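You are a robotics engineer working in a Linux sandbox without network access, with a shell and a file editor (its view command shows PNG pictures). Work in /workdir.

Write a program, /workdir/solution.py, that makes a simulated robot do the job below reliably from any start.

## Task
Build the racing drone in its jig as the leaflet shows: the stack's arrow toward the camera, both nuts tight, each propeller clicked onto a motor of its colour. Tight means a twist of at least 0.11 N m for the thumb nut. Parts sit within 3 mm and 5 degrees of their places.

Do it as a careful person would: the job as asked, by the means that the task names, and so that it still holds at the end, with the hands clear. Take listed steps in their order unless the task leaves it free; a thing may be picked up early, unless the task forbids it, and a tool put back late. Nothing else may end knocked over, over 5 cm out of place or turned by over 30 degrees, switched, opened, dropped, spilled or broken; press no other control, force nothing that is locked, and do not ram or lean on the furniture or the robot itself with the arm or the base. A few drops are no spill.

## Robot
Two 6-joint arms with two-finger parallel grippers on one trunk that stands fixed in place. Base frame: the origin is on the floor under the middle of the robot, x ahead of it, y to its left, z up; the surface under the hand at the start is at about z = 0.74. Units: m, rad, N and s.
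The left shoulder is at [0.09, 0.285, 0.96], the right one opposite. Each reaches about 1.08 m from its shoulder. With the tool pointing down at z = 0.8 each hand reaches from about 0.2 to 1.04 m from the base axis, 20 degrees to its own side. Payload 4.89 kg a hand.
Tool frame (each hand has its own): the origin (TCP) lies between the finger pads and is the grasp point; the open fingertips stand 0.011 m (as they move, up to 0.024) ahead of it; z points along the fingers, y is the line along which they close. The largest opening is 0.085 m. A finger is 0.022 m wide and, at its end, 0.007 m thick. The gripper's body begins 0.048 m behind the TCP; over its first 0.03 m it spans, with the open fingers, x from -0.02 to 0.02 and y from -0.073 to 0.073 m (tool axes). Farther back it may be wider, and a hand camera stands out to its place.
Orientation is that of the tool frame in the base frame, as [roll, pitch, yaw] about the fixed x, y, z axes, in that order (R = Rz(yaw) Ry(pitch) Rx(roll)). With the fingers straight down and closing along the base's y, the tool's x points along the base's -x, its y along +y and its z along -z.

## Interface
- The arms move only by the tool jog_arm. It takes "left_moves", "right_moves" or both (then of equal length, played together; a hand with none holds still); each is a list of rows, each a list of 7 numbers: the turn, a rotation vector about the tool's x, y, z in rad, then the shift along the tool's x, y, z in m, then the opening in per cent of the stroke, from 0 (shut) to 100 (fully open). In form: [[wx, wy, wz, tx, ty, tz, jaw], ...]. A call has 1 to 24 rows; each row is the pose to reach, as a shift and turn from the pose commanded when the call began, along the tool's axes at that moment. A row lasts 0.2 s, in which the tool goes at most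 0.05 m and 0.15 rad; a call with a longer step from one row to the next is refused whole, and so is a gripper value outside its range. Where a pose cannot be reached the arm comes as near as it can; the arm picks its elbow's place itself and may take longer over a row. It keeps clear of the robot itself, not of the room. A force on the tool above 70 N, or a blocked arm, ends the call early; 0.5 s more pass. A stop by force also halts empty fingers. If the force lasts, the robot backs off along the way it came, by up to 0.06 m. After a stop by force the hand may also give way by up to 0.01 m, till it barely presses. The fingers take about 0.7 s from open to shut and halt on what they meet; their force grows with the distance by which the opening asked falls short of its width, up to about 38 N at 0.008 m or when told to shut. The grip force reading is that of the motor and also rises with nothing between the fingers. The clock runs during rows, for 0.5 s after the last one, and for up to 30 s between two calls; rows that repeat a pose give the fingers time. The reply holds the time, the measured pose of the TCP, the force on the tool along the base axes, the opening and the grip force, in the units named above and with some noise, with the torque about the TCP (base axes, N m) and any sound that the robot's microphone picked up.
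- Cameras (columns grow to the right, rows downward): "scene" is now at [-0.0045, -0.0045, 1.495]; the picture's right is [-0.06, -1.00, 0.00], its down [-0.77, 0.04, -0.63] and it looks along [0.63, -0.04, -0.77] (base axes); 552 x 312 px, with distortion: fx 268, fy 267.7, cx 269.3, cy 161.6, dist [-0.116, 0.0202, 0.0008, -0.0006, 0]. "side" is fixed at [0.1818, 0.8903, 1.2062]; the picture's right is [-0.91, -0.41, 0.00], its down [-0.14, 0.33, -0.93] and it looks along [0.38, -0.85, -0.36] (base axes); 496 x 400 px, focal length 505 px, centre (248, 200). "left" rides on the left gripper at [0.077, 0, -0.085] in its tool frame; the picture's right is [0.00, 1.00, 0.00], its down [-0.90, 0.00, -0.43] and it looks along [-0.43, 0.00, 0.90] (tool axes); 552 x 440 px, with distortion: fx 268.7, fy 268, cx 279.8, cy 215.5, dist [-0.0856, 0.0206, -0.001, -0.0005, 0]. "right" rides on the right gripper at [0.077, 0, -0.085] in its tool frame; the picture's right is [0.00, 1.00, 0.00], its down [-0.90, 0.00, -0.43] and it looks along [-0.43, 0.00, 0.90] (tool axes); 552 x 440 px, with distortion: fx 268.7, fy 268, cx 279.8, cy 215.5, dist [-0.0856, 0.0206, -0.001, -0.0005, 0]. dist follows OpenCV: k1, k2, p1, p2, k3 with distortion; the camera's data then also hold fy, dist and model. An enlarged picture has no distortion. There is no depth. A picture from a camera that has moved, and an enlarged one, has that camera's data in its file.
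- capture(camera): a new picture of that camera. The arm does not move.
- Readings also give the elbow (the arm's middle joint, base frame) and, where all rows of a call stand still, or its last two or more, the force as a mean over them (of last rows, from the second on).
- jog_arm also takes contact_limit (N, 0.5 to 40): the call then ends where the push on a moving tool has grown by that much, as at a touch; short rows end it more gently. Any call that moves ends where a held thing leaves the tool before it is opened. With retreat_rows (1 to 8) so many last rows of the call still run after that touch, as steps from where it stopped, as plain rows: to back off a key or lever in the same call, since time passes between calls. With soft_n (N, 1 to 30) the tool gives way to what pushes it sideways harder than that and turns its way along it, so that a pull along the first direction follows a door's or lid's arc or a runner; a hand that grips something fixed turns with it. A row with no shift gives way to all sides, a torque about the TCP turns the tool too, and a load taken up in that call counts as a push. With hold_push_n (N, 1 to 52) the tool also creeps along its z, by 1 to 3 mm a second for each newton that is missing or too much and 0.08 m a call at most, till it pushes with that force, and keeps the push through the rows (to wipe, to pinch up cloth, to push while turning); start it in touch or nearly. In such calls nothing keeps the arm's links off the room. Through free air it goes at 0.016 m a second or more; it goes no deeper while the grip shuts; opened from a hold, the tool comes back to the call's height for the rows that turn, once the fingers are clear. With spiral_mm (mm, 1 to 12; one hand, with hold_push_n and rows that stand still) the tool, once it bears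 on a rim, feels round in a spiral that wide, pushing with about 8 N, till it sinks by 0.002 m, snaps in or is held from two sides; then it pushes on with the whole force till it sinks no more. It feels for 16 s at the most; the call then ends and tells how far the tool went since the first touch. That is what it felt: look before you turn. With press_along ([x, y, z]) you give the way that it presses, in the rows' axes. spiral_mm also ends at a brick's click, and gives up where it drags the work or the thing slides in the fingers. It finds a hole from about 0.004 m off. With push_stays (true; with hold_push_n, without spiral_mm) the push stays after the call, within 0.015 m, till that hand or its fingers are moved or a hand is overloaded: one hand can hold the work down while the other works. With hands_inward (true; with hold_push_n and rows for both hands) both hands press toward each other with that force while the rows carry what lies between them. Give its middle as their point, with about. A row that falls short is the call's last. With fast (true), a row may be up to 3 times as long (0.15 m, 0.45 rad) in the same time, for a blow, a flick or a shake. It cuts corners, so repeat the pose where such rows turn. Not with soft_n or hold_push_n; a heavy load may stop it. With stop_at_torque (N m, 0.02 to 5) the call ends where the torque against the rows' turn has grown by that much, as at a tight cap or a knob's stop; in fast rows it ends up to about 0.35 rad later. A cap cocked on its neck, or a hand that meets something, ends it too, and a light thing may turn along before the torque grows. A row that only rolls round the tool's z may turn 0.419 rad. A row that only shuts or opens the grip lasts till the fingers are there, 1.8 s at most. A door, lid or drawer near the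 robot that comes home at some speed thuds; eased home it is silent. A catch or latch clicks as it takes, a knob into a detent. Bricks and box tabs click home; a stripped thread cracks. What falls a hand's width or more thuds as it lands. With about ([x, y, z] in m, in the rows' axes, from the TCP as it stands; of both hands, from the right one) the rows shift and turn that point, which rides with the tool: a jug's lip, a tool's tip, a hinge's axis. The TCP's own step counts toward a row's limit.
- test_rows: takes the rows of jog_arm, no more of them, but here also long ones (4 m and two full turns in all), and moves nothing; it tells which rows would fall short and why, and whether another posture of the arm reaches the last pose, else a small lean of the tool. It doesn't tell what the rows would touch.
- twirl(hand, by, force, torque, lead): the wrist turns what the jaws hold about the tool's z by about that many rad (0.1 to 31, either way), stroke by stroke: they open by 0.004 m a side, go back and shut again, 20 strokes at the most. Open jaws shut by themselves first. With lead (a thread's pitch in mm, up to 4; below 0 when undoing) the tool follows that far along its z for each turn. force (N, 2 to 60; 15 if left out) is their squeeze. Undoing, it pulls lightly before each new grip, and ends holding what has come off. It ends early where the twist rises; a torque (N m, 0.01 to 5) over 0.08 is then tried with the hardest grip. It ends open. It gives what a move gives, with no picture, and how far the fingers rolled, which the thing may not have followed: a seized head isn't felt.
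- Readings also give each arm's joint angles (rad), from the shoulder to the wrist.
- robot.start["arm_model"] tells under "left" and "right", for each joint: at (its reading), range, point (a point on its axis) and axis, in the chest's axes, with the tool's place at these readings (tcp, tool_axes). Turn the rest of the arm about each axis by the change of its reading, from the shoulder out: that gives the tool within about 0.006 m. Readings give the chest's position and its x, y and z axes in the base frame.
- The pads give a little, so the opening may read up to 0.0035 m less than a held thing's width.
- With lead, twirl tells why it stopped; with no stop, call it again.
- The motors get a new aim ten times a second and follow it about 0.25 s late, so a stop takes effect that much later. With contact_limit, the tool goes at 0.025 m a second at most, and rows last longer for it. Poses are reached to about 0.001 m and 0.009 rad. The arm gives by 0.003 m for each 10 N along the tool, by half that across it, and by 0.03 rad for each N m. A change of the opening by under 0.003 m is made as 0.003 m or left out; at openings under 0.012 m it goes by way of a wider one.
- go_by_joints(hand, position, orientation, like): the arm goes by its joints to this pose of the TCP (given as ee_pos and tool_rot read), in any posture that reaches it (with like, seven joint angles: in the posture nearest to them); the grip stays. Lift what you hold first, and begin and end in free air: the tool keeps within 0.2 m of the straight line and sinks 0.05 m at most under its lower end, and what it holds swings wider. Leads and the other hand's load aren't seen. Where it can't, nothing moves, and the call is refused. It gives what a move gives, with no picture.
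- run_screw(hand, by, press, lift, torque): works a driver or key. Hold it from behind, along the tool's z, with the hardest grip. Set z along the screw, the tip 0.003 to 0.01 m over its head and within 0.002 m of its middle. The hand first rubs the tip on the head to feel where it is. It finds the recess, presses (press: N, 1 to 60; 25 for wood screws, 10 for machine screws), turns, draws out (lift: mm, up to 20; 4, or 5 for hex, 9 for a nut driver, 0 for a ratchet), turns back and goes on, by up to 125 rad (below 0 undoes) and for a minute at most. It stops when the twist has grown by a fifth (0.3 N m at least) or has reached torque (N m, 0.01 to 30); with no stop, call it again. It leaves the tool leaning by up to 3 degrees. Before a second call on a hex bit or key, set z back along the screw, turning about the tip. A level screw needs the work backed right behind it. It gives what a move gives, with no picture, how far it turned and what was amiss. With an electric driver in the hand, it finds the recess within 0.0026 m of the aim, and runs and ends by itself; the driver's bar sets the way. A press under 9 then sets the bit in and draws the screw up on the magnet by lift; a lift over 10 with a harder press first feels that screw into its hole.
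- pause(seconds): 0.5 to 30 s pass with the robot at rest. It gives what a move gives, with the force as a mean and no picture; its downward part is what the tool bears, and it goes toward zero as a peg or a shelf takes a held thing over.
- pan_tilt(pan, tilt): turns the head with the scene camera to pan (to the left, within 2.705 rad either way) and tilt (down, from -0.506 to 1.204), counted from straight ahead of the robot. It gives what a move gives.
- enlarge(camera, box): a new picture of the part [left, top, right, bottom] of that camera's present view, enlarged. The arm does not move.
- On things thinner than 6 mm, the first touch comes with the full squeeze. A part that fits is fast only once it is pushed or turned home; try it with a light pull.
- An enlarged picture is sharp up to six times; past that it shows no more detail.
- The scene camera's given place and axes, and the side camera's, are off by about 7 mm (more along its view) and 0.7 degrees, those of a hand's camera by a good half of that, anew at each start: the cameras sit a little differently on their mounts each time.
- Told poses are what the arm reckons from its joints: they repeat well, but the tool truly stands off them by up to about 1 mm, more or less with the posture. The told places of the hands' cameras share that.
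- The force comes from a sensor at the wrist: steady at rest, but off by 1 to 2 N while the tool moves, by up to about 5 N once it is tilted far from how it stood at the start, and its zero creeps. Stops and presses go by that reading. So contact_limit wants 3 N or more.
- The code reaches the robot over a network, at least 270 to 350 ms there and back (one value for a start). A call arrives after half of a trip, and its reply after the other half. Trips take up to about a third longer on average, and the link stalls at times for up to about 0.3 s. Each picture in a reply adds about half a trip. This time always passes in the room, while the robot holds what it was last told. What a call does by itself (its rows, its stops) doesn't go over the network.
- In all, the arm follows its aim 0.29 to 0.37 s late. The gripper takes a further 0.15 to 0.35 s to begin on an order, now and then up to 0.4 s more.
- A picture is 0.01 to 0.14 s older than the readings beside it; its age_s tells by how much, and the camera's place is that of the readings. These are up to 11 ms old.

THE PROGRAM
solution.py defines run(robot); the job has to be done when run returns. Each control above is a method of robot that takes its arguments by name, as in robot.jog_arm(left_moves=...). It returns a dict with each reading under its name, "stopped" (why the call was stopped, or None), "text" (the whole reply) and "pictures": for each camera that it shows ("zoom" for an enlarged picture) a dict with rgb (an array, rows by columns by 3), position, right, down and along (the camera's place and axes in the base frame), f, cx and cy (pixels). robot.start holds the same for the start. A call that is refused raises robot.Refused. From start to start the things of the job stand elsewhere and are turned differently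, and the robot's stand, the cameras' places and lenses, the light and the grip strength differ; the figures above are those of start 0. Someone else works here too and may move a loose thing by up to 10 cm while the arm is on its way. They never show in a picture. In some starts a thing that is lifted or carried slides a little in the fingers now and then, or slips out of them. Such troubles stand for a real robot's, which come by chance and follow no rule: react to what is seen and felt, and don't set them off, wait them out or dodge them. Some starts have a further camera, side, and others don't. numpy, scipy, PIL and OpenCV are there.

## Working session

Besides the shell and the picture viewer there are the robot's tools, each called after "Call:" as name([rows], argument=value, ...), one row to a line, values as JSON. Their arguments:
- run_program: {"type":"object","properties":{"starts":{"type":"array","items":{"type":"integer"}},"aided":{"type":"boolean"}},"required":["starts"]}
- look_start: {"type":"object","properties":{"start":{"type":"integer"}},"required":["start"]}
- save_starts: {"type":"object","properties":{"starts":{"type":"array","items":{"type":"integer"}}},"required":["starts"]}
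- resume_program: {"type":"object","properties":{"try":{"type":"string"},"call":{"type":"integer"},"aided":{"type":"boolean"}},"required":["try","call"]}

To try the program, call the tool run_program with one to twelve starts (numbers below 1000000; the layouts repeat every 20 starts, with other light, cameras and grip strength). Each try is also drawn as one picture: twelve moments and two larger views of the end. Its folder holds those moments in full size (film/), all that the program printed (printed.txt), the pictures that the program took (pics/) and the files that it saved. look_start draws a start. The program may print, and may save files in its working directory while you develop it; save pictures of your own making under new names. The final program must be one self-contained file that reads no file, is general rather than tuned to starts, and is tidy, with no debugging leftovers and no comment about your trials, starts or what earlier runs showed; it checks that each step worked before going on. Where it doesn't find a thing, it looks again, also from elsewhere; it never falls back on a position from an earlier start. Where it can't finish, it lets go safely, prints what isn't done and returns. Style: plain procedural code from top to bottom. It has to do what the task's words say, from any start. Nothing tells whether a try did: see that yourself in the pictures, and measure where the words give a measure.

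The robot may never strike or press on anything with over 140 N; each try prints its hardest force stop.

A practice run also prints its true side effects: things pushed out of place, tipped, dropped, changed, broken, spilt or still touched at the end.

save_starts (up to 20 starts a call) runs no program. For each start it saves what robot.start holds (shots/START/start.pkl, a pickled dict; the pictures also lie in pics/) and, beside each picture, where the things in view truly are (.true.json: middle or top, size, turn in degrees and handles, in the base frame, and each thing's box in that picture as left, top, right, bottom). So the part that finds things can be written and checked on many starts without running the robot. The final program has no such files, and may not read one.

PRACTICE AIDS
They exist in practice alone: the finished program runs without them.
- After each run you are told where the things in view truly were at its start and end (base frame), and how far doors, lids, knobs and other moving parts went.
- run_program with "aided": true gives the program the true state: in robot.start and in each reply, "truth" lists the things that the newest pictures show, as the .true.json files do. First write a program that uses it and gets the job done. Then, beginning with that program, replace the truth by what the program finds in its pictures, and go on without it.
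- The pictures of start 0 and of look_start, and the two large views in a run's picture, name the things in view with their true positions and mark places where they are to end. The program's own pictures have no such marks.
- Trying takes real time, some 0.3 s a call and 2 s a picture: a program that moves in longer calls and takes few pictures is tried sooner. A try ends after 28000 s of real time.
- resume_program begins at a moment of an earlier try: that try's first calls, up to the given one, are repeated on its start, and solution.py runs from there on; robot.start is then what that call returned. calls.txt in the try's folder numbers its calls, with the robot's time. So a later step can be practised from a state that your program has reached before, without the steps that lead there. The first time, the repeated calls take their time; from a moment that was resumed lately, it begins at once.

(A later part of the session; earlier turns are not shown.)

```bash
cd /workdir/dev; ls -la; wc -l geo.py parts.py vision.py motion.py setup.py seek.py pick.py job.py wrap.py; cat build.py; cat geo.py parts.py
```

```text
total 272
drwxr-xr-x 2 agent agent  4096 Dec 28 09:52 .
drwxr-xr-x 7 agent agent  4096 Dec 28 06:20 ..
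-rw-r--r-- 1 agent agent  2318 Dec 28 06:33 ba.py
-rw-r--r-- 1 agent agent   978 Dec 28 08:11 build.py
-rw-r--r-- 1 agent agent   367 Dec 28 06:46 data.py
-rw-r--r-- 1 agent agent   714 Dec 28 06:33 dbg.py
-rw-r--r-- 1 agent agent  1394 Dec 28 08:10 dump.py
-rw-r--r-- 1 agent agent   980 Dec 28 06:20 e1.py
-rw-r--r-- 1 agent agent  2044 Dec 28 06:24 e2.py
-rw-r--r-- 1 agent agent  1577 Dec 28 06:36 e3.py
-rw-r--r-- 1 agent agent   572 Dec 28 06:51 e4.py
-rw-r--r-- 1 agent agent 12994 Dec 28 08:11 geo.py
-rw-r--r-- 1 agent agent 11467 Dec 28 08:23 job.py
-rw-r--r-- 1 agent agent 22411 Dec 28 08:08 job_old.py
-rwxr-xr-x 1 agent agent   367 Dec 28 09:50 lg.sh
-rw-r--r-- 1 agent agent  2746 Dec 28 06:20 lib0.py
-rw-r--r-- 1 agent agent   820 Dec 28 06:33 m1.py
-rw-r--r-- 1 agent agent   702 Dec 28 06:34 m2.py
-rw-r--r-- 1 agent agent  1776 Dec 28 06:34 m3.py
-rw-r--r-- 1 agent agent  1193 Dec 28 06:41 m4.py
-rw-r--r-- 1 agent agent   493 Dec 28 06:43 m5.py
-rw-r--r-- 1 agent agent   317 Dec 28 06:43 m6.py
-rw-r--r-- 1 agent agent  1881 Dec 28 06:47 m7.py
-rw-r--r-- 1 agent agent  1891 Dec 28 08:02 m8.py
-rw-r--r-- 1 agent agent  2464 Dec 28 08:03 m9.py
-rw-r--r-- 1 agent agent   839 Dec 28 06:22 mont.py
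-rw-r--r-- 1 agent agent 11591 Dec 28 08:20 motion.py
-rw-r--r-- 1 agent agent 11852 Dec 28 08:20 parts.py
-rw-r--r-- 1 agent agent 11330 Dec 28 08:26 pick.py
-rw-r--r-- 1 agent agent   291 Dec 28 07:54 pics.py
-rw-r--r-- 1 agent agent  5488 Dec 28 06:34 pm.py
-rw-r--r-- 1 agent agent   732 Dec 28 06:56 rp.py
-rw-r--r-- 1 agent agent  6797 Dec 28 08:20 seek.py
-rw-r--r-- 1 agent agent  5938 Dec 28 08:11 setup.py
-rw-r--r-- 1 agent agent   382 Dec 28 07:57 show.py
-rw-r--r-- 1 agent agent   523 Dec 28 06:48 t1.py
-rw-r--r-- 1 agent agent   690 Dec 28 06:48 t2.py
-rw-r--r-- 1 agent agent   972 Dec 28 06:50 t3.py
-rw-r--r-- 1 agent agent  1161 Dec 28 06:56 t4.py
-rw-r--r-- 1 agent agent  2353 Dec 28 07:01 t5.py
-rw-r--r-- 1 agent agent  1745 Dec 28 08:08 t6.py
-rw-r--r-- 1 agent agent   563 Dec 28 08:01 t7.py
-rw-r--r-- 1 agent agent  1187 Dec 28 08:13 t8.py
-rw-r--r-- 1 agent agent  4831 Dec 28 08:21 t9.py
-rw-r--r-- 1 agent agent  4801 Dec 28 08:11 vision.py
-rw-r--r-- 1 agent agent  1615 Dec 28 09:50 wrap.py
-rw-r--r-- 1 agent agent  1964 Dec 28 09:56 x_reach.py
  309 geo.py
  228 parts.py
   84 vision.py
  262 motion.py
  121 setup.py
  125 seek.py
  218 pick.py
  233 job.py
   39 wrap.py
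 1619 total
import sys,re
def build(files,dev=True,out='/workdir/solution.py',extra=''):
    src=''
    for f in files:
        t=open('/workdir/dev/'+f+'.py').read()
        t=re.sub(r'^from (geo|parts|vision|motion|setup|seek|pick|job) import \*\n','\n\n',t,flags=re.M)
        t=t.replace('from scipy.optimize import least_squares\n','').replace('from scipy.spatial.distance import cdist\n','')
        src+=t
    src=src.replace('from scipy.spatial.transform','from scipy.optimize import least_squares\nfrom scipy.spatial.distance import cdist\nfrom scipy.spatial.transform',1)
    if dev: src+=open('/workdir/dev/wrap.py').read()+extra
    else: src=''.join(l for l in src.splitlines(True) if not l.rstrip().endswith('# dev'))
    compile(src,'s','exec'); open(out,'w').write(src)
if __name__=='__main__':
    build(['geo','parts','vision','motion','setup','seek','pick','job'],'final' not in sys.argv,extra=''.join(open('/workdir/dev/'+a).read() for a in sys.argv[1:] if a!='final'))
import cv2
import numpy as np
from scipy.spatial.transform import Rotation

MM = 0.001
UP = (0, 0, 1)


# ---------------------------------------------------------------- poses (4 x 4 matrices)

def shift(x=0.0, y=0.0, z=0.0):
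    T = np.eye(4)
    T[:3, 3] = x, y, z
    return T


def twist(v):
    """Pose from a rotation vector v[:3] and a shift v[3:]."""
    T = shift(*v[3:])
    T[:3, :3] = cv2.Rodrigues(np.array(v[:3], float))[0]
    return T


def untwist(T):
    return np.r_[Rotation.from_matrix(T[:3, :3]).as_rotvec(), T[:3, 3]]


def turn(x=0.0, y=0.0, z=0.0):
    return twist([x, y, z, 0, 0, 0])


def flat(x, y, z, yaw):
    return shift(x, y, z) @ turn(z=yaw)


def turned(T, angles):
    return [T @ turn(z=angle) for angle in angles]


def at_height(T, z):
    return shift(z=z - T[2, 3]) @ T


def inv(T):
    return np.linalg.inv(T)


def apply(T, points):
    return np.asarray(points, float) @ T[:3, :3].T + T[:3, 3]


def wrap(angle):
    return (angle + np.pi) % (2 * np.pi) - np.pi


def yaw_of(T):
    return np.arctan2(T[1, 0] - T[0, 1], T[0, 0] + T[1, 1])


def tilt_of(T):
    return np.arccos(np.clip(T[2, 2], -1, 1))


# ---------------------------------------------------------------- wire models (drawn in mm)

def new_model():
    return {"edges": [], "rods": [], "solids": [], "spots": []}


def ring(x, y, r, n=24):
    a = (np.arange(n) + 0.5) * 2 * np.pi / n
    return np.c_[x + r * np.cos(a), y + r * np.sin(a)]


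def rectangle(x0, x1, y0, y1, r=0.0):
    corners = [(x1 - r, y1 - r), (x0 + r, y1 - r), (x0 + r, y0 + r), (x1 - r, y0 + r)]
    if r == 0:
        return np.array(corners, float)
    return np.array([(x + r * np.cos(a), y + r * np.sin(a)) for k, (x, y) in enumerate(corners)
                     for a in (k + np.linspace(0, 1, 5)) * np.pi / 2])


def add_line(model, a, b, face1, face2, step):
    """Sample points of a straight edge; it shows where one of its two faces does."""
    a, b = np.array(a, float), np.array(b, float)
    length = np.linalg.norm(b - a)
    n = max(1, round(length / step))
    for s in (np.arange(n) + 0.5) / n:
        model["edges"].append(np.r_[(a + s * (b - a)) * MM, (b - a) / length, face1, face2])


def sides_of(outline):
    for a, b in zip(outline, np.roll(outline, -1, axis=0)):
        out = np.array([b[1] - a[1], a[0] - b[0], 0.0])
        yield a, b, out / np.linalg.norm(out)


def add_mark(model, outline, z, step=1.5):
    """An outline on a top face: a print or the rim of a hole."""
    for a, b, _ in sides_of(outline):
        add_line(model, [*a, z], [*b, z], UP, UP, step)


def add_solid(model, outline, z0, z1):
    """A convex prism that hides what lies behind it."""
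    planes = [[*out, out[:2] @ a * MM] for a, _, out in sides_of(outline)]
    model["solids"].append(np.array(planes + [[0, 0, 1, z1 * MM], [0, 0, -1, -z0 * MM]]))


def add_prism(model, outline, z0, z1, step=1.5, foot=True, solid=True):
    for a, b, out in sides_of(outline):
        add_line(model, [*a, z1], [*b, z1], UP, out, step)
        if foot:
            add_line(model, [*a, z0], [*b, z0], (0, 0, -1), out, step)
    if solid:
        add_solid(model, outline, z0, z1)


def add_rod(model, x, y, r, z0, z1, step=1.5):
    """The two flanks of an upright cylinder."""
    n = max(1, round((z1 - z0) / step))
    for s in (np.arange(n) + 0.5) / n:
        model["rods"].append(np.array([x, y, z0 + s * (z1 - z0), r]) * MM)


def add_cylinder(model, x, y, r, z0, z1, n=32, foot=True):
    add_prism(model, ring(x, y, r, n), z0, z1, 9, foot, False)
    add_rod(model, x, y, r, z0, z1)
    add_solid(model, ring(x, y, r, 10), z0, z1)


def add_pin(model, x, y, r, z0, z1, tip, cone):
    add_rod(model, x, y, r, z0, z1 - cone)
    add_mark(model, ring(x, y, tip, 10), z1, 9)
    add_solid(model, ring(x, y, r, 8), z0, z1 - cone)


def add_spots(model, colour, points, z):
    """A group of points that all show one colour."""
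    model["spots"].append((colour, np.array([(x, y, z) for x, y in points]) * MM))


def finish(model):
    return {**model, "edges": np.reshape(model["edges"], (-1, 12)), "rods": np.reshape(model["rods"], (-1, 4))}


# ---------------------------------------------------------------- pictures

def project(view, points):
    c = apply(inv(view["T"]), points)
    x, y = c[..., 0] / np.maximum(c[..., 2], 1e-3), c[..., 1] / np.maximum(c[..., 2], 1e-3)
    k1, k2, p1, p2 = view["dist"][:4]
    r2 = np.minimum(x * x + y * y, 4.0)
    k = 1 + k1 * r2 + k2 * r2 * r2
    u = x * k + 2 * p1 * x * y + p2 * (r2 + 2 * x * x)
    v = y * k + 2 * p2 * x * y + p1 * (r2 + 2 * y * y)
    return np.stack([view["K"][0, 0] * u + view["K"][0, 2], view["K"][1, 1] * v + view["K"][1, 2]], -1)


def on_plane(view, pixels, z):
    """Where the rays through these pixels meet the level z."""
    xy = cv2.undistortPoints(np.array(pixels, float).reshape(-1, 1, 2), view["K"], view["dist"]).reshape(-1, 2)
    rays = np.c_[xy, np.ones(len(xy))] @ view["T"][:3, :3].T
    eye = view["T"][:3, 3]
    return eye + rays * ((z - eye[2]) / np.minimum(rays[:, 2], -1e-3))[:, None]


def hidden(eye, points, solids, margin):
    """Which points lie behind one of the convex solids, each grown by margin."""
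    gone = np.zeros(len(points), bool)
    for planes in solids:
        room = planes[:, 3] + margin - planes[:, :3] @ eye
        rate = (points - eye) @ planes[:, :3].T
        t = room / np.where(np.abs(rate) < 1e-12, 1e-12, rate)
        enter = np.where(rate < -1e-12, t, 0).max(1)
        leave = np.where(rate < -1e-12, 1, t).min(1)
        gone |= np.maximum(enter, 0) < np.minimum(leave, 1)
    return gone


def visible_edges(model, T, view, blockers=(), most=5000):
    """Points and directions, in the model's frame, of its edges that this view can see."""
    eye = apply(inv(T), view["T"][:3, 3])
    edges, rods = model["edges"], model["rods"]
    sight = eye - edges[:, :3]
    sight /= np.linalg.norm(sight, axis=1, keepdims=True)
    edges = edges[np.maximum((sight * edges[:, 6:9]).sum(1), (sight * edges[:, 9:]).sum(1)) > 0.12]
    points, along = [edges[:, :3]], [edges[:, 3:6]]
    sight = eye - rods[:, :3]
    reach = np.linalg.norm(sight[:, :2], axis=1)
    aslant = reach > np.maximum(0.15 * np.abs(sight[:, 2]), 1.5 * rods[:, 3])
    for side in (-1, 1):
        a = np.arctan2(sight[aslant, 1], sight[aslant, 0]) + side * np.arccos(rods[aslant, 3] / reach[aslant])
        points.append(rods[aslant, :3] + rods[aslant, 3:] * np.c_[np.cos(a), np.sin(a), 0 * a])
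        along.append(np.tile([0.0, 0.0, 1.0], (len(a), 1)))
    stride = max(1, sum(map(len, points)) // most)
    points, along = np.vstack(points)[::stride], np.vstack(along)[::stride]
    world = apply(T, points)
    pixels = project(view, world)
    keep = ((pixels > 4) & (pixels < np.array(view["rgb"].shape[1::-1]) - 5)).all(1)
    keep &= ~hidden(eye, points, model["solids"], -0.2 * MM)
    for solids, place in list(blockers) + view["blockers"]:
        back = inv(place)
        keep &= ~hidden(apply(back, view["T"][:3, 3]), apply(back, world), solids, 0.3 * MM)
    return points[keep], along[keep]


def edge_pixels(view, T, points, along):
    """The edges in the picture: their pixels and unit normals."""
    pixels = project(view, apply(T, points))
    d = project(view, apply(T, points + along * 0.1 * MM)) - pixels
    return pixels, np.c_[-d[:, 1], d[:, 0]] / (np.linalg.norm(d, axis=1, keepdims=True) + 1e-9)


def edge_steps(view, pixels, normals, reach):
    """Colour steps across each edge within reach pixels: their offsets and strengths (0 where none)."""
    s = np.arange(-reach - 1.5, reach + 1.6, 0.5)
    profile = 0
    for aside in (-1.0, 0.0, 1.0):
        at = pixels[:, None] + normals[:, None] * s[None, :, None] + aside * normals[:, None, ::-1] * (1, -1)
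        profile = profile + cv2.remap(view["image"], at.astype(np.float32), None, cv2.INTER_LINEAR,
                                      borderMode=cv2.BORDER_REPLICATE) / 3
    step = np.sqrt(((profile[:, 4:] - profile[:, :-4]) ** 2).mean(2))
    before, here, after = step[:, :-2], step[:, 1:-1], step[:, 2:]
    peak = (here >= before) & (here > after)
    offset = s[3:-3] + 0.25 * (before - after) / np.minimum(before - 2 * here + after, -1e-6) * peak
    return offset, np.where(peak, here, 0)


def match_edges(view, pixels, normals, spread):
    """For each edge point the likeliest colour step: its offset and a weight from 0 to 1."""
    offset, strength = edge_steps(view, pixels, normals, np.ceil(2.5 * spread))
    clear = strength ** 2 / (strength ** 2 + view["grain"] ** 2) * (strength > 0.5 * view["grain"])
    liking = clear * (strength / (strength.max(1, keepdims=True) + 1e-6)) ** 0.7 * np.exp(-0.5 * (offset / spread) ** 2)
    best = np.arange(len(pixels)), liking.argmax(1)
    return offset[best], clear[best]


def make_view(picture, fix=np.eye(4), blockers=()):
    told = shift(*picture["position"])
    told[:3, :3] = Rotation.from_matrix(np.c_[picture["right"], picture["down"], picture["along"]]).as_matrix()
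    K = np.array([[picture["f"], 0, picture["cx"] - 0.5], [0, picture.get("fy", picture["f"]), picture["cy"] - 0.5], [0, 0, 1]])
    image = cv2.GaussianBlur(255 * (picture["rgb"].astype(np.float32) / 255) ** 0.65, (0, 0), 0.6)
    grain = 4 + 3 * np.median(np.abs(image[:, 2:] - image[:, :-2]))
    return {"rgb": picture["rgb"], "image": image, "grain": grain, "told": told, "T": told @ fix, "K": K,
            "dist": np.array(picture.get("dist", np.zeros(5)), float), "blockers": list(blockers)}


def slope_maps(view, blur):
    """Gradient direction (as a doubled angle) and saturating strength of the picture at this blur."""
    image = cv2.GaussianBlur(view["image"], (0, 0), blur)
    gx, gy = cv2.Sobel(image, -1, 1, 0) / 4, cv2.Sobel(image, -1, 0, 1) / 4
    c, s, power = (gx * gx - gy * gy).mean(2), (2 * gx * gy).mean(2), (gx * gx + gy * gy).mean(2)
    size = np.sqrt(power) + 1e-6
    gain = size / (size + 2.5 * view["grain"] / (1 + blur)) / (power + 1e-6)
    return c * gain, s * gain


def search(model, starts, views, reach, step, blockers=(), keep=1):
    """Slide each start pose over a level grid; returns the poses whose edges agree best with the views."""
    scales = [view["K"][0, 0] / np.linalg.norm(starts[0][:3, 3] - view["T"][:3, 3]) for view in views]
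    maps = [slope_maps(view, max(0.5, 0.45 * step * scale)) for view, scale in zip(views, scales)]
    axis = np.arange(-round(reach / step), round(reach / step) + 1) * step
    grid = np.array([(x, y, 0) for x in axis for y in axis])
    found = []
    for T in starts:
        total, count = np.zeros(len(grid)), 10
        for view, (cos2, sin2) in zip(views, maps):
            points, along = visible_edges(model, T, view, blockers, 250)
            if len(points):
                _, n = edge_pixels(view, T, points, along)
                at = project(view, apply(T, points)[None] + grid[:, None]).astype(np.float32)
                agree = (cv2.remap(cos2, at, None, cv2.INTER_LINEAR) * (n[:, 0] ** 2 - n[:, 1] ** 2)
                         + cv2.remap(sin2, at, None, cv2.INTER_LINEAR) * 2 * n[:, 0] * n[:, 1])
                total, count = total + np.maximum(agree, -0.1).sum(1), count + len(points)
        found.append((total.max() / count, shift(*grid[total.argmax()]) @ T))
    return [T for _, T in sorted(found, key=lambda item: -item[0])[:keep]]


def refine(model, T, views, slack, spreads=(3, 2, 1.4, 1, 1), blockers=()):
    """Fit the model's pose to the edges in the views.

    slack is how far the pose may plausibly differ from T (rad and m, in the model's axes).
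    Returns the pose and the share of its visible edges that were found.
    """
    prior = T
    stiff = np.diag(1 / np.array(slack, float) ** 2)
    nudges = [twist(v) for v in np.eye(6) * 1e-5]
    share = 0.0
    for spread in spreads:
        seen = [(view, *visible_edges(model, T, view, blockers)) for view in views]
        seen = [item for item in seen if len(item[1])]
        count = sum(len(item[1]) for item in seen)
        if count < 12:
            return T, 0.0
        for _ in range(3):
            H, g, hits = stiff.copy(), -stiff @ untwist(inv(prior) @ T), 0.0
            for view, points, along in seen:
                pixels, normals = edge_pixels(view, T, points, along)
                unit = max(1, 0.25 * MM * view["K"][0, 0] / np.linalg.norm(apply(T, points[0]) - view["T"][:3, 3]))
                offset, clear = match_edges(view, pixels, normals, spread * unit)
                J = np.stack([((project(view, apply(T @ d, points)) - pixels) * normals).sum(1) for d in nudges], 1) / 1e-5
                weight = clear / (1 + (offset / (0.7 * spread * unit)) ** 2) ** 2 / (spread * unit) ** 2
                H += J.T @ (J * weight[:, None])
                g += J.T @ (weight * offset)
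                hits += ((np.abs(offset) < unit) & (clear > 0.4)).sum()
            T = T @ twist(np.linalg.solve(H, g))
            share = hits / count
    return T, share
from geo import *
# ---------------------------------------------------------------- the things (z = 0 is the underside)

CORNERS = [(1, 1), (-1, 1), (-1, -1), (1, -1)]
DIAGONAL = np.sqrt(0.5)


def jig_model():
    """Here z = 0 is the board's top, and the drone's nose points along -x."""
    m = new_model()
    add_prism(m, rectangle(-119.1, 119.1, -119.1, 119.1), -12, 0, 6, foot=False)
    add_mark(m, rectangle(-111.6, -100.4, -28, 28), 0.1, 3)
    for sx, sy in CORNERS:
        add_cylinder(m, sx * 90.5, sy * 90.5, 14, 0, 3)
        add_mark(m, ring(sx * 40, sy * 108, 4.1, 12), 0.2, 9)
        bracket = np.array([(52, 36.9), (52, 29.45), (69.4, 29.45), (69.4, 17.15), (76.9, 17.15), (76.9, 36.9)])
        add_prism(m, (bracket * (sx, sy) - (3, 0))[::sx * sy], 0, 5.8, 2, solid=False)
        for xs, ys in (((52, 76.9), (29.45, 36.9)), ((69.4, 76.9), (17.15, 36.9))):
            add_solid(m, rectangle(*sorted(np.multiply(xs, sx) - 3), *sorted(np.multiply(ys, sy))), 0, 5.8)
    add_spots(m, "wood", [(x, y) for x in (-100, -50, 0, 50, 100) for y in (-105, -55, 55, 105) if abs(x * y) < 9000], 0)
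    add_spots(m, "not wood", [(x, y) for x in (-50, -25, 0, 25, 45) for y in (-15, 15)], 3)
    add_spots(m, "not wood", [p for s in (-135, 135) for t in (-90, -30, 30, 90) for p in ((s, t), (t, s))], 0)
    return finish(m)


def bottom_model():
    m = new_model()
    add_prism(m, rectangle(-72, 66, -29, 29, 5), 0, 2.9, 2)
    add_solid(m, rectangle(-77, -72, -13, 13), 0, 6)
    for x in (-40, 40):
        add_pin(m, x, 0, 2.4, 5, 49, 1.6, 1.5)
    for sx, sy in CORNERS:
        for radius, height in ((16, 8.7), (35, 15)):
            add_pin(m, sx * DIAGONAL * radius, sy * DIAGONAL * radius, 2, 2.9, height, 0.86, 2)
    return finish(m)


def arm_model(colour):
    """x runs from the drone's middle out to the motor."""
    m = new_model()
    half = [(10.5, 6.5), (11.5, 7.5), (44, 7.5), (56, 6), (106, 6), (119, 14), (134, 14), (144, 5)]
    add_prism(m, np.array([(x, -y) for x, y in half] + half[::-1]), 0, 6, solid=False)
    add_solid(m, rectangle(10.5, 120, -6, 6), 0, 6)
    add_solid(m, rectangle(10.5, 48, -7.5, 7.5), 0, 6)
    add_solid(m, ring(128, 0, 14, 8), 0, 9)
    add_prism(m, rectangle(72.2, 86.2, -6.1, 6.1), 0, 7, foot=False)
    for x in (16, 35):
        add_mark(m, ring(x, 0, 2.4, 16), 6, 9)
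    add_cylinder(m, 128, 0, 14, 8.9, 22.45, 40)
    add_mark(m, ring(128, 0, 12.5, 40), 23.9, 9)
    for k in range(6):
        add_mark(m, rectangle(6.85, 11.3, -2.15, 2.15) @ turn(z=k * np.pi / 3)[:2, :2] + (128, 0), 24, 2.2)
    add_cylinder(m, 128, 0, 5.6, 23.9, 25, 20, foot=False)
    add_pin(m, 128, 0, 2.5, 25, 33, 1.35, 2)
    add_spots(m, colour, ring(128, 0, 11, 8), 21)
    add_spots(m, "dark", [(x, 0) for x in range(16, 100, 11)], 6)
    add_spots(m, "not dark", [(x, y) for x in (20, 45, 70) for y in (-16, 16)] + [(0, 0)], 6)
    return finish(m)


def mid_model():
    m = new_model()
    add_prism(m, rectangle(-72, 65.95, -28.95, 28.95, 4.8), 0, 2.8, 2)
    for x in (-40, 40):
        add_cylinder(m, x, 0, 5.5, 2.8, 28.9, 24)
        add_mark(m, ring(x, 0, 2.9, 16), 28.9, 9)
    for sx, sy in CORNERS:
        add_mark(m, ring(sx * DIAGONAL * 35, sy * DIAGONAL * 35, 3, 12), 2.8, 9)
        add_pin(m, sx * 15.25, sy * 15.25, 1.5, 2.8, 18.9, 0.64, 2)
    add_mark(m, rectangle(-69.15, -50.1, -11.45, 11.45), 2.8)
    for a, b, z in (((-68.5, -14.05), (-50, -14.05), 13.8), ((-68.5, 14.05), (-50, 14.05), 13.8),
                    ((-47.4, -14), (-47.4, 14), 13.8), ((-71.5, -14), (-71.5, 14), 7.5)):
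        add_line(m, (*a, z), (*b, z), UP, UP, 1.5)
    for *wall, z in ((-69, -50, -14, -11.8, 12), (-69, -50, 11.8, 14, 12), (-49.7, -47.5, -14, 14, 12),
                     (-71.5, -69.5, -14, 14, 7)):
        add_solid(m, rectangle(*wall), 2.8, z)
    add_spots(m, "purple", [*ring(-40, 0, 4, 4), *ring(40, 0, 4, 4)], 27)
    add_spots(m, "orange", [(x, y) for x in (-67, -59, -51) for y in (-13, 13)] + [(-49, 0)], 11)
    add_spots(m, "dark", [(x, y) for x in (-35, 0, 30, 58) for y in (-22, 22)], 3)
    return finish(m)


def stack_model():
    """The arrow points along -x."""
    m = new_model()
    board = rectangle(-19.5, 19.5, -19.5, 19.5, 2.9)
    add_prism(m, board, 8.5, 10.1)
    add_prism(m, board, 0.2, 1.6, foot=False)
    add_solid(m, rectangle(-16, 16, -16, 16), 0, 9)
    for sx, sy in CORNERS:
        add_cylinder(m, sx * 15.25, sy * 15.25, 3.45, 10.1, 11.6, 16, foot=False)
        add_mark(m, ring(sx * 15.25, sy * 15.25, 1.9, 12), 11.6, 9)
    half = [(-6.95, 8.12), (-6.95, 3.04), (4.05, 3.04)]
    add_mark(m, np.array([(-17.12, 0)] + [(x, -y) for x, y in half] + half[::-1]), 10.1)
    add_prism(m, rectangle(7.2, 17, -5, 5), 10.1, 11.25, foot=False)
    add_spots(m, "green", [(x, y) for x in (-15, 0, 7, 15) for y in (-9, 9)], 10)
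    add_spots(m, "white", [(-12, 0), (-9, -2), (-9, 2), (-4, 0), (1, 0)], 10)
    return finish(m)


def camera_model():
    """The lens points along -x."""
    m = new_model()
    add_prism(m, rectangle(-9, 9, -11, 11), 0, 22, foot=False)
    add_solid(m, rectangle(-18, -9, -5, 5), 9, 19)
    for sx, sy in CORNERS:
        add_line(m, [sx * 9, sy * 11, 0], [sx * 9, sy * 11, 22], (sx, 0, 0), (0, sy, 0), 1.5)
    for x, facing in ((-12.1, 1), (-18, -1)):
        for a, b, out in sides_of(ring(0, 14, 7, 24)):
            add_line(m, [x, *a], [x, *b], (facing, 0, 0), (0, out[0], out[1]), 9)
    add_spots(m, "white", [(x, y) for x in (-6, 0, 6) for y in (-8, 0, 8)], 22)
    add_spots(m, "dark", [(-15.5, y) for y in (-4, 0, 4)], 18)
    add_spots(m, "not white", [(x, y) for x in (-13, 14) for y in (-8, 8)] + [(0, -16), (0, 16)], 22)
    return finish(m)


def top_model():
    m = new_model()
    add_prism(m, rectangle(-66, 66, -21.9, 21.9, 6.6), 0, 2.4, 2)
    add_prism(m, rectangle(-18.9, 18.9, -15.9, 15.9), 2.4, 4.4, 2, foot=False)
    for x in (-40, 40):
        add_mark(m, ring(x, 0, 3, 16), 2.4, 9)
    add_spots(m, "dark", [(x, y) for x in (-60, -45, -28, 28, 45, 60) for y in (-16, 16)], 2)
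    add_spots(m, "not dark", [(x, y) for x in (-58, -20, 20, 58) for y in (-29, 29)] + [(-74, 0), (74, 0)], 2)
    return finish(m)


def nut_model():
    m = new_model()
    add_cylinder(m, 0, 0, 8.85, 0, 11.4, 32)
    add_mark(m, ring(0, 0, 8.45, 32), 12, 9)
    add_mark(m, ring(0, 0, 2.85, 32), 12, 9)
    add_solid(m, ring(0, 0, 8.35, 10), 11, 12)
    add_spots(m, "gold", ring(0, 0, 6, 8), 10)
    add_spots(m, "not gold", ring(0, 0, 17, 8), 6)
    return finish(m)


def propeller_model(colour):
    """The blades lie along x; red and blue ones are twisted opposite ways."""
    m = new_model()
    add_cylinder(m, 0, 0, 7.3, 0, 10, 40, foot=False)
    add_mark(m, ring(0, 0, 2.8, 20), 10, 9)
    stations = [(9, 2.9, 0.7), (14, 3.9, 1.6), (20, 5.1, 1.9), (28, 6.7, 2.2), (36, 7.1, 2.4), (44, 6.6, 1.9),
                (52, 5.3, 1.4), (58, 4, 1), (62, 2, 0.5)]
    pitch = 1 if colour == "red" else -1
    for side, rim in CORNERS:
        points = [(side * r, side * rim * pitch * chord, 5.3 + rim * rise) for r, chord, rise in stations]
            add_line(m, a, b, UP, UP, 4)
    add_solid(m, np.array([(-63, 0), (-40, -4), (40, -4), (63, 0), (40, 4), (-40, 4)]), 4.5, 6)
    add_spots(m, colour, [(side * r, 0) for side in (-1, 1) for r in (6, 18, 30, 42, 54)], 5)
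    add_spots(m, "not " + colour, [(x, y) for x in (-35, 0, 35) for y in (-15, 15)] + [(-71, 0), (71, 0)], 5)
    return finish(m)


def leaflet_model():
    """A board that leans back along x from the middle of its foot."""
    m = new_model()
    up, face = np.array([0.454, 0, 0.891]), np.array([-0.891, 0, 0.454])
    for height in (0, 95, 182, 297):
        add_line(m, height * up - (0, 210, 0), height * up + (0, 210, 0), face, face, 8 if height in (0, 297) else 30)
    for y in (-210, 210):
        add_line(m, (0, y, 0), 297 * up + (0, y, 0), face, face, 6)
    add_solid(m, rectangle(0, 193, -210, 210), 0, 266)
    m["solids"][0] = np.vstack([m["solids"][0], [*face, 0]])
    return finish(m)


JIG, BOTTOM, LEAFLET = jig_model(), bottom_model(), leaflet_model()
MODELS = {"red arm": arm_model("red"), "blue arm": arm_model("blue"), "mid plate": mid_model(), "stack": stack_model(),
          "camera": camera_model(), "top plate": top_model(), "nut": nut_model(),
          "red propeller": propeller_model("red"), "blue propeller": propeller_model("blue")}

# How each sort of part is handled, in mm and degrees of its own frame.
#   core: the middle of its most telling piece       lies: the turns about x and y at which it can lie fallen over
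#   width: between the fingers                       tip: the fingertips' height on it
#   spots: where along x it can be taken             turns: the hand's yaws on it
#   pinches: grips for standing it up, as (place, turn of the closing line from y, width, depth)
#   copies: how many yaws of it fit its seat         holes: what has to line up
#   entry: how far over its seat it meets its pins   rest: how far over its seat it stops until it is fastened
#   sight: where in the tool's frame its seat shows past it          crown: where a fingertip can press it
HANDLING = {
    "arm": dict(core=(128, 0, 16), lies=((90, 0), (-90, 0), (140, 0), (-140, 0)), width=12, tip=1, spots=(85, 91, 96),
                turns=(0, 180), pinches=(((128, 0, 19), (0, 0, 90), 28, 5), ((95, 0, 3), (90, 0, 0), 6, 1)),
                copies=1, holes=((16, 0), (35, 0)), entry=12.1, rest=0, sight=(55, 28), crown=(60, 0, 6)),
    "mid plate": dict(core=(0, 0, 2), lies=(), width=58, tip=-3.5, spots=(0, -5, 5), turns=(0, 180), pinches=(),
                      copies=1, holes=((-40, 0), (40, 0)), entry=40.1, rest=0, sight=(60, 58), crown=(0, 0, 2.8)),
    "stack": dict(core=(0, 0, 8), lies=(), width=39, tip=1.5, spots=(0, -4, 4), turns=(0, 180), pinches=(),
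                  copies=1, holes=((-15, -15), (15, 15)), entry=16.1, rest=0, sight=(55, 10), crown=(0, 0, 11)),
    "camera": dict(core=(0, 0, 11), lies=((90, 0), (-90, 0), (0, 90), (0, -90), (180, 0)), width=22, tip=13,
                   spots=(-3,), turns=(0, 180), pinches=(((0, 0, 11), (0, 0, 0), 22, 2), ((-4.5, 0, 12), (0, 0, 90), 27, 2)),
                   copies=1, holes=((-9, -11), (9, 11)), entry=11, rest=0, sight=(50, 10), crown=(-4, 0, 22)),
    "top plate": dict(core=(0, 0, 2), lies=(), width=44, tip=-3, spots=(0, -10, 10), turns=(0, 180), pinches=(),
                      copies=2, holes=((-40, 0), (40, 0)), entry=11.2, rest=0, sight=(60, 50), crown=(0, 0, 4.4)),
    "nut": dict(core=(0, 0, 6), lies=((90, 0),), width=17.6, tip=5, spots=(0,), turns=range(0, 360, 30),
                pinches=(((0, 0, 6), (0, 0, 90), 17.6, 0),), copies=12, holes=((0, 0),), entry=8.8, rest=7.5,
                sight=(35, 10), crown=(0, 0, 12)),
    "propeller": dict(core=(0, 0, 5), lies=(), width=15, tip=1.5, spots=(0,), turns=(0, 180), pinches=(),
                      copies=2, holes=((0, 0),), entry=8, rest=5.3, sight=(35, 28), crown=(0, 0, 10)),
}


def new_part(kind, T):
    """T is None while the part's place is not known at all, and sure is False while it is only a guess."""
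    sort = kind.removeprefix("red ").removeprefix("blue ")
    return {"kind": kind, "sort": sort, "model": MODELS[kind], **HANDLING[sort], "T": T, "sure": True, "placed": False}


def core_of(part, T):
    return apply(T, np.multiply(part["core"], MM))


def holes_of(part, T):
    return apply(T, [(x * MM, y * MM, 0) for x, y in part["holes"]])


def outline(part, T):
    return apply(T, part["model"]["edges"][::3, :3])


def alike(part, T):
    """The poses in which the part looks and fits the same as at T."""
    return turned(T, np.arange(part["copies"]) * 2 * np.pi / part["copies"])


def lies_of(part):
    return [turn(*np.radians(lie)) for lie in ((0, 0), *part["lies"])]
```

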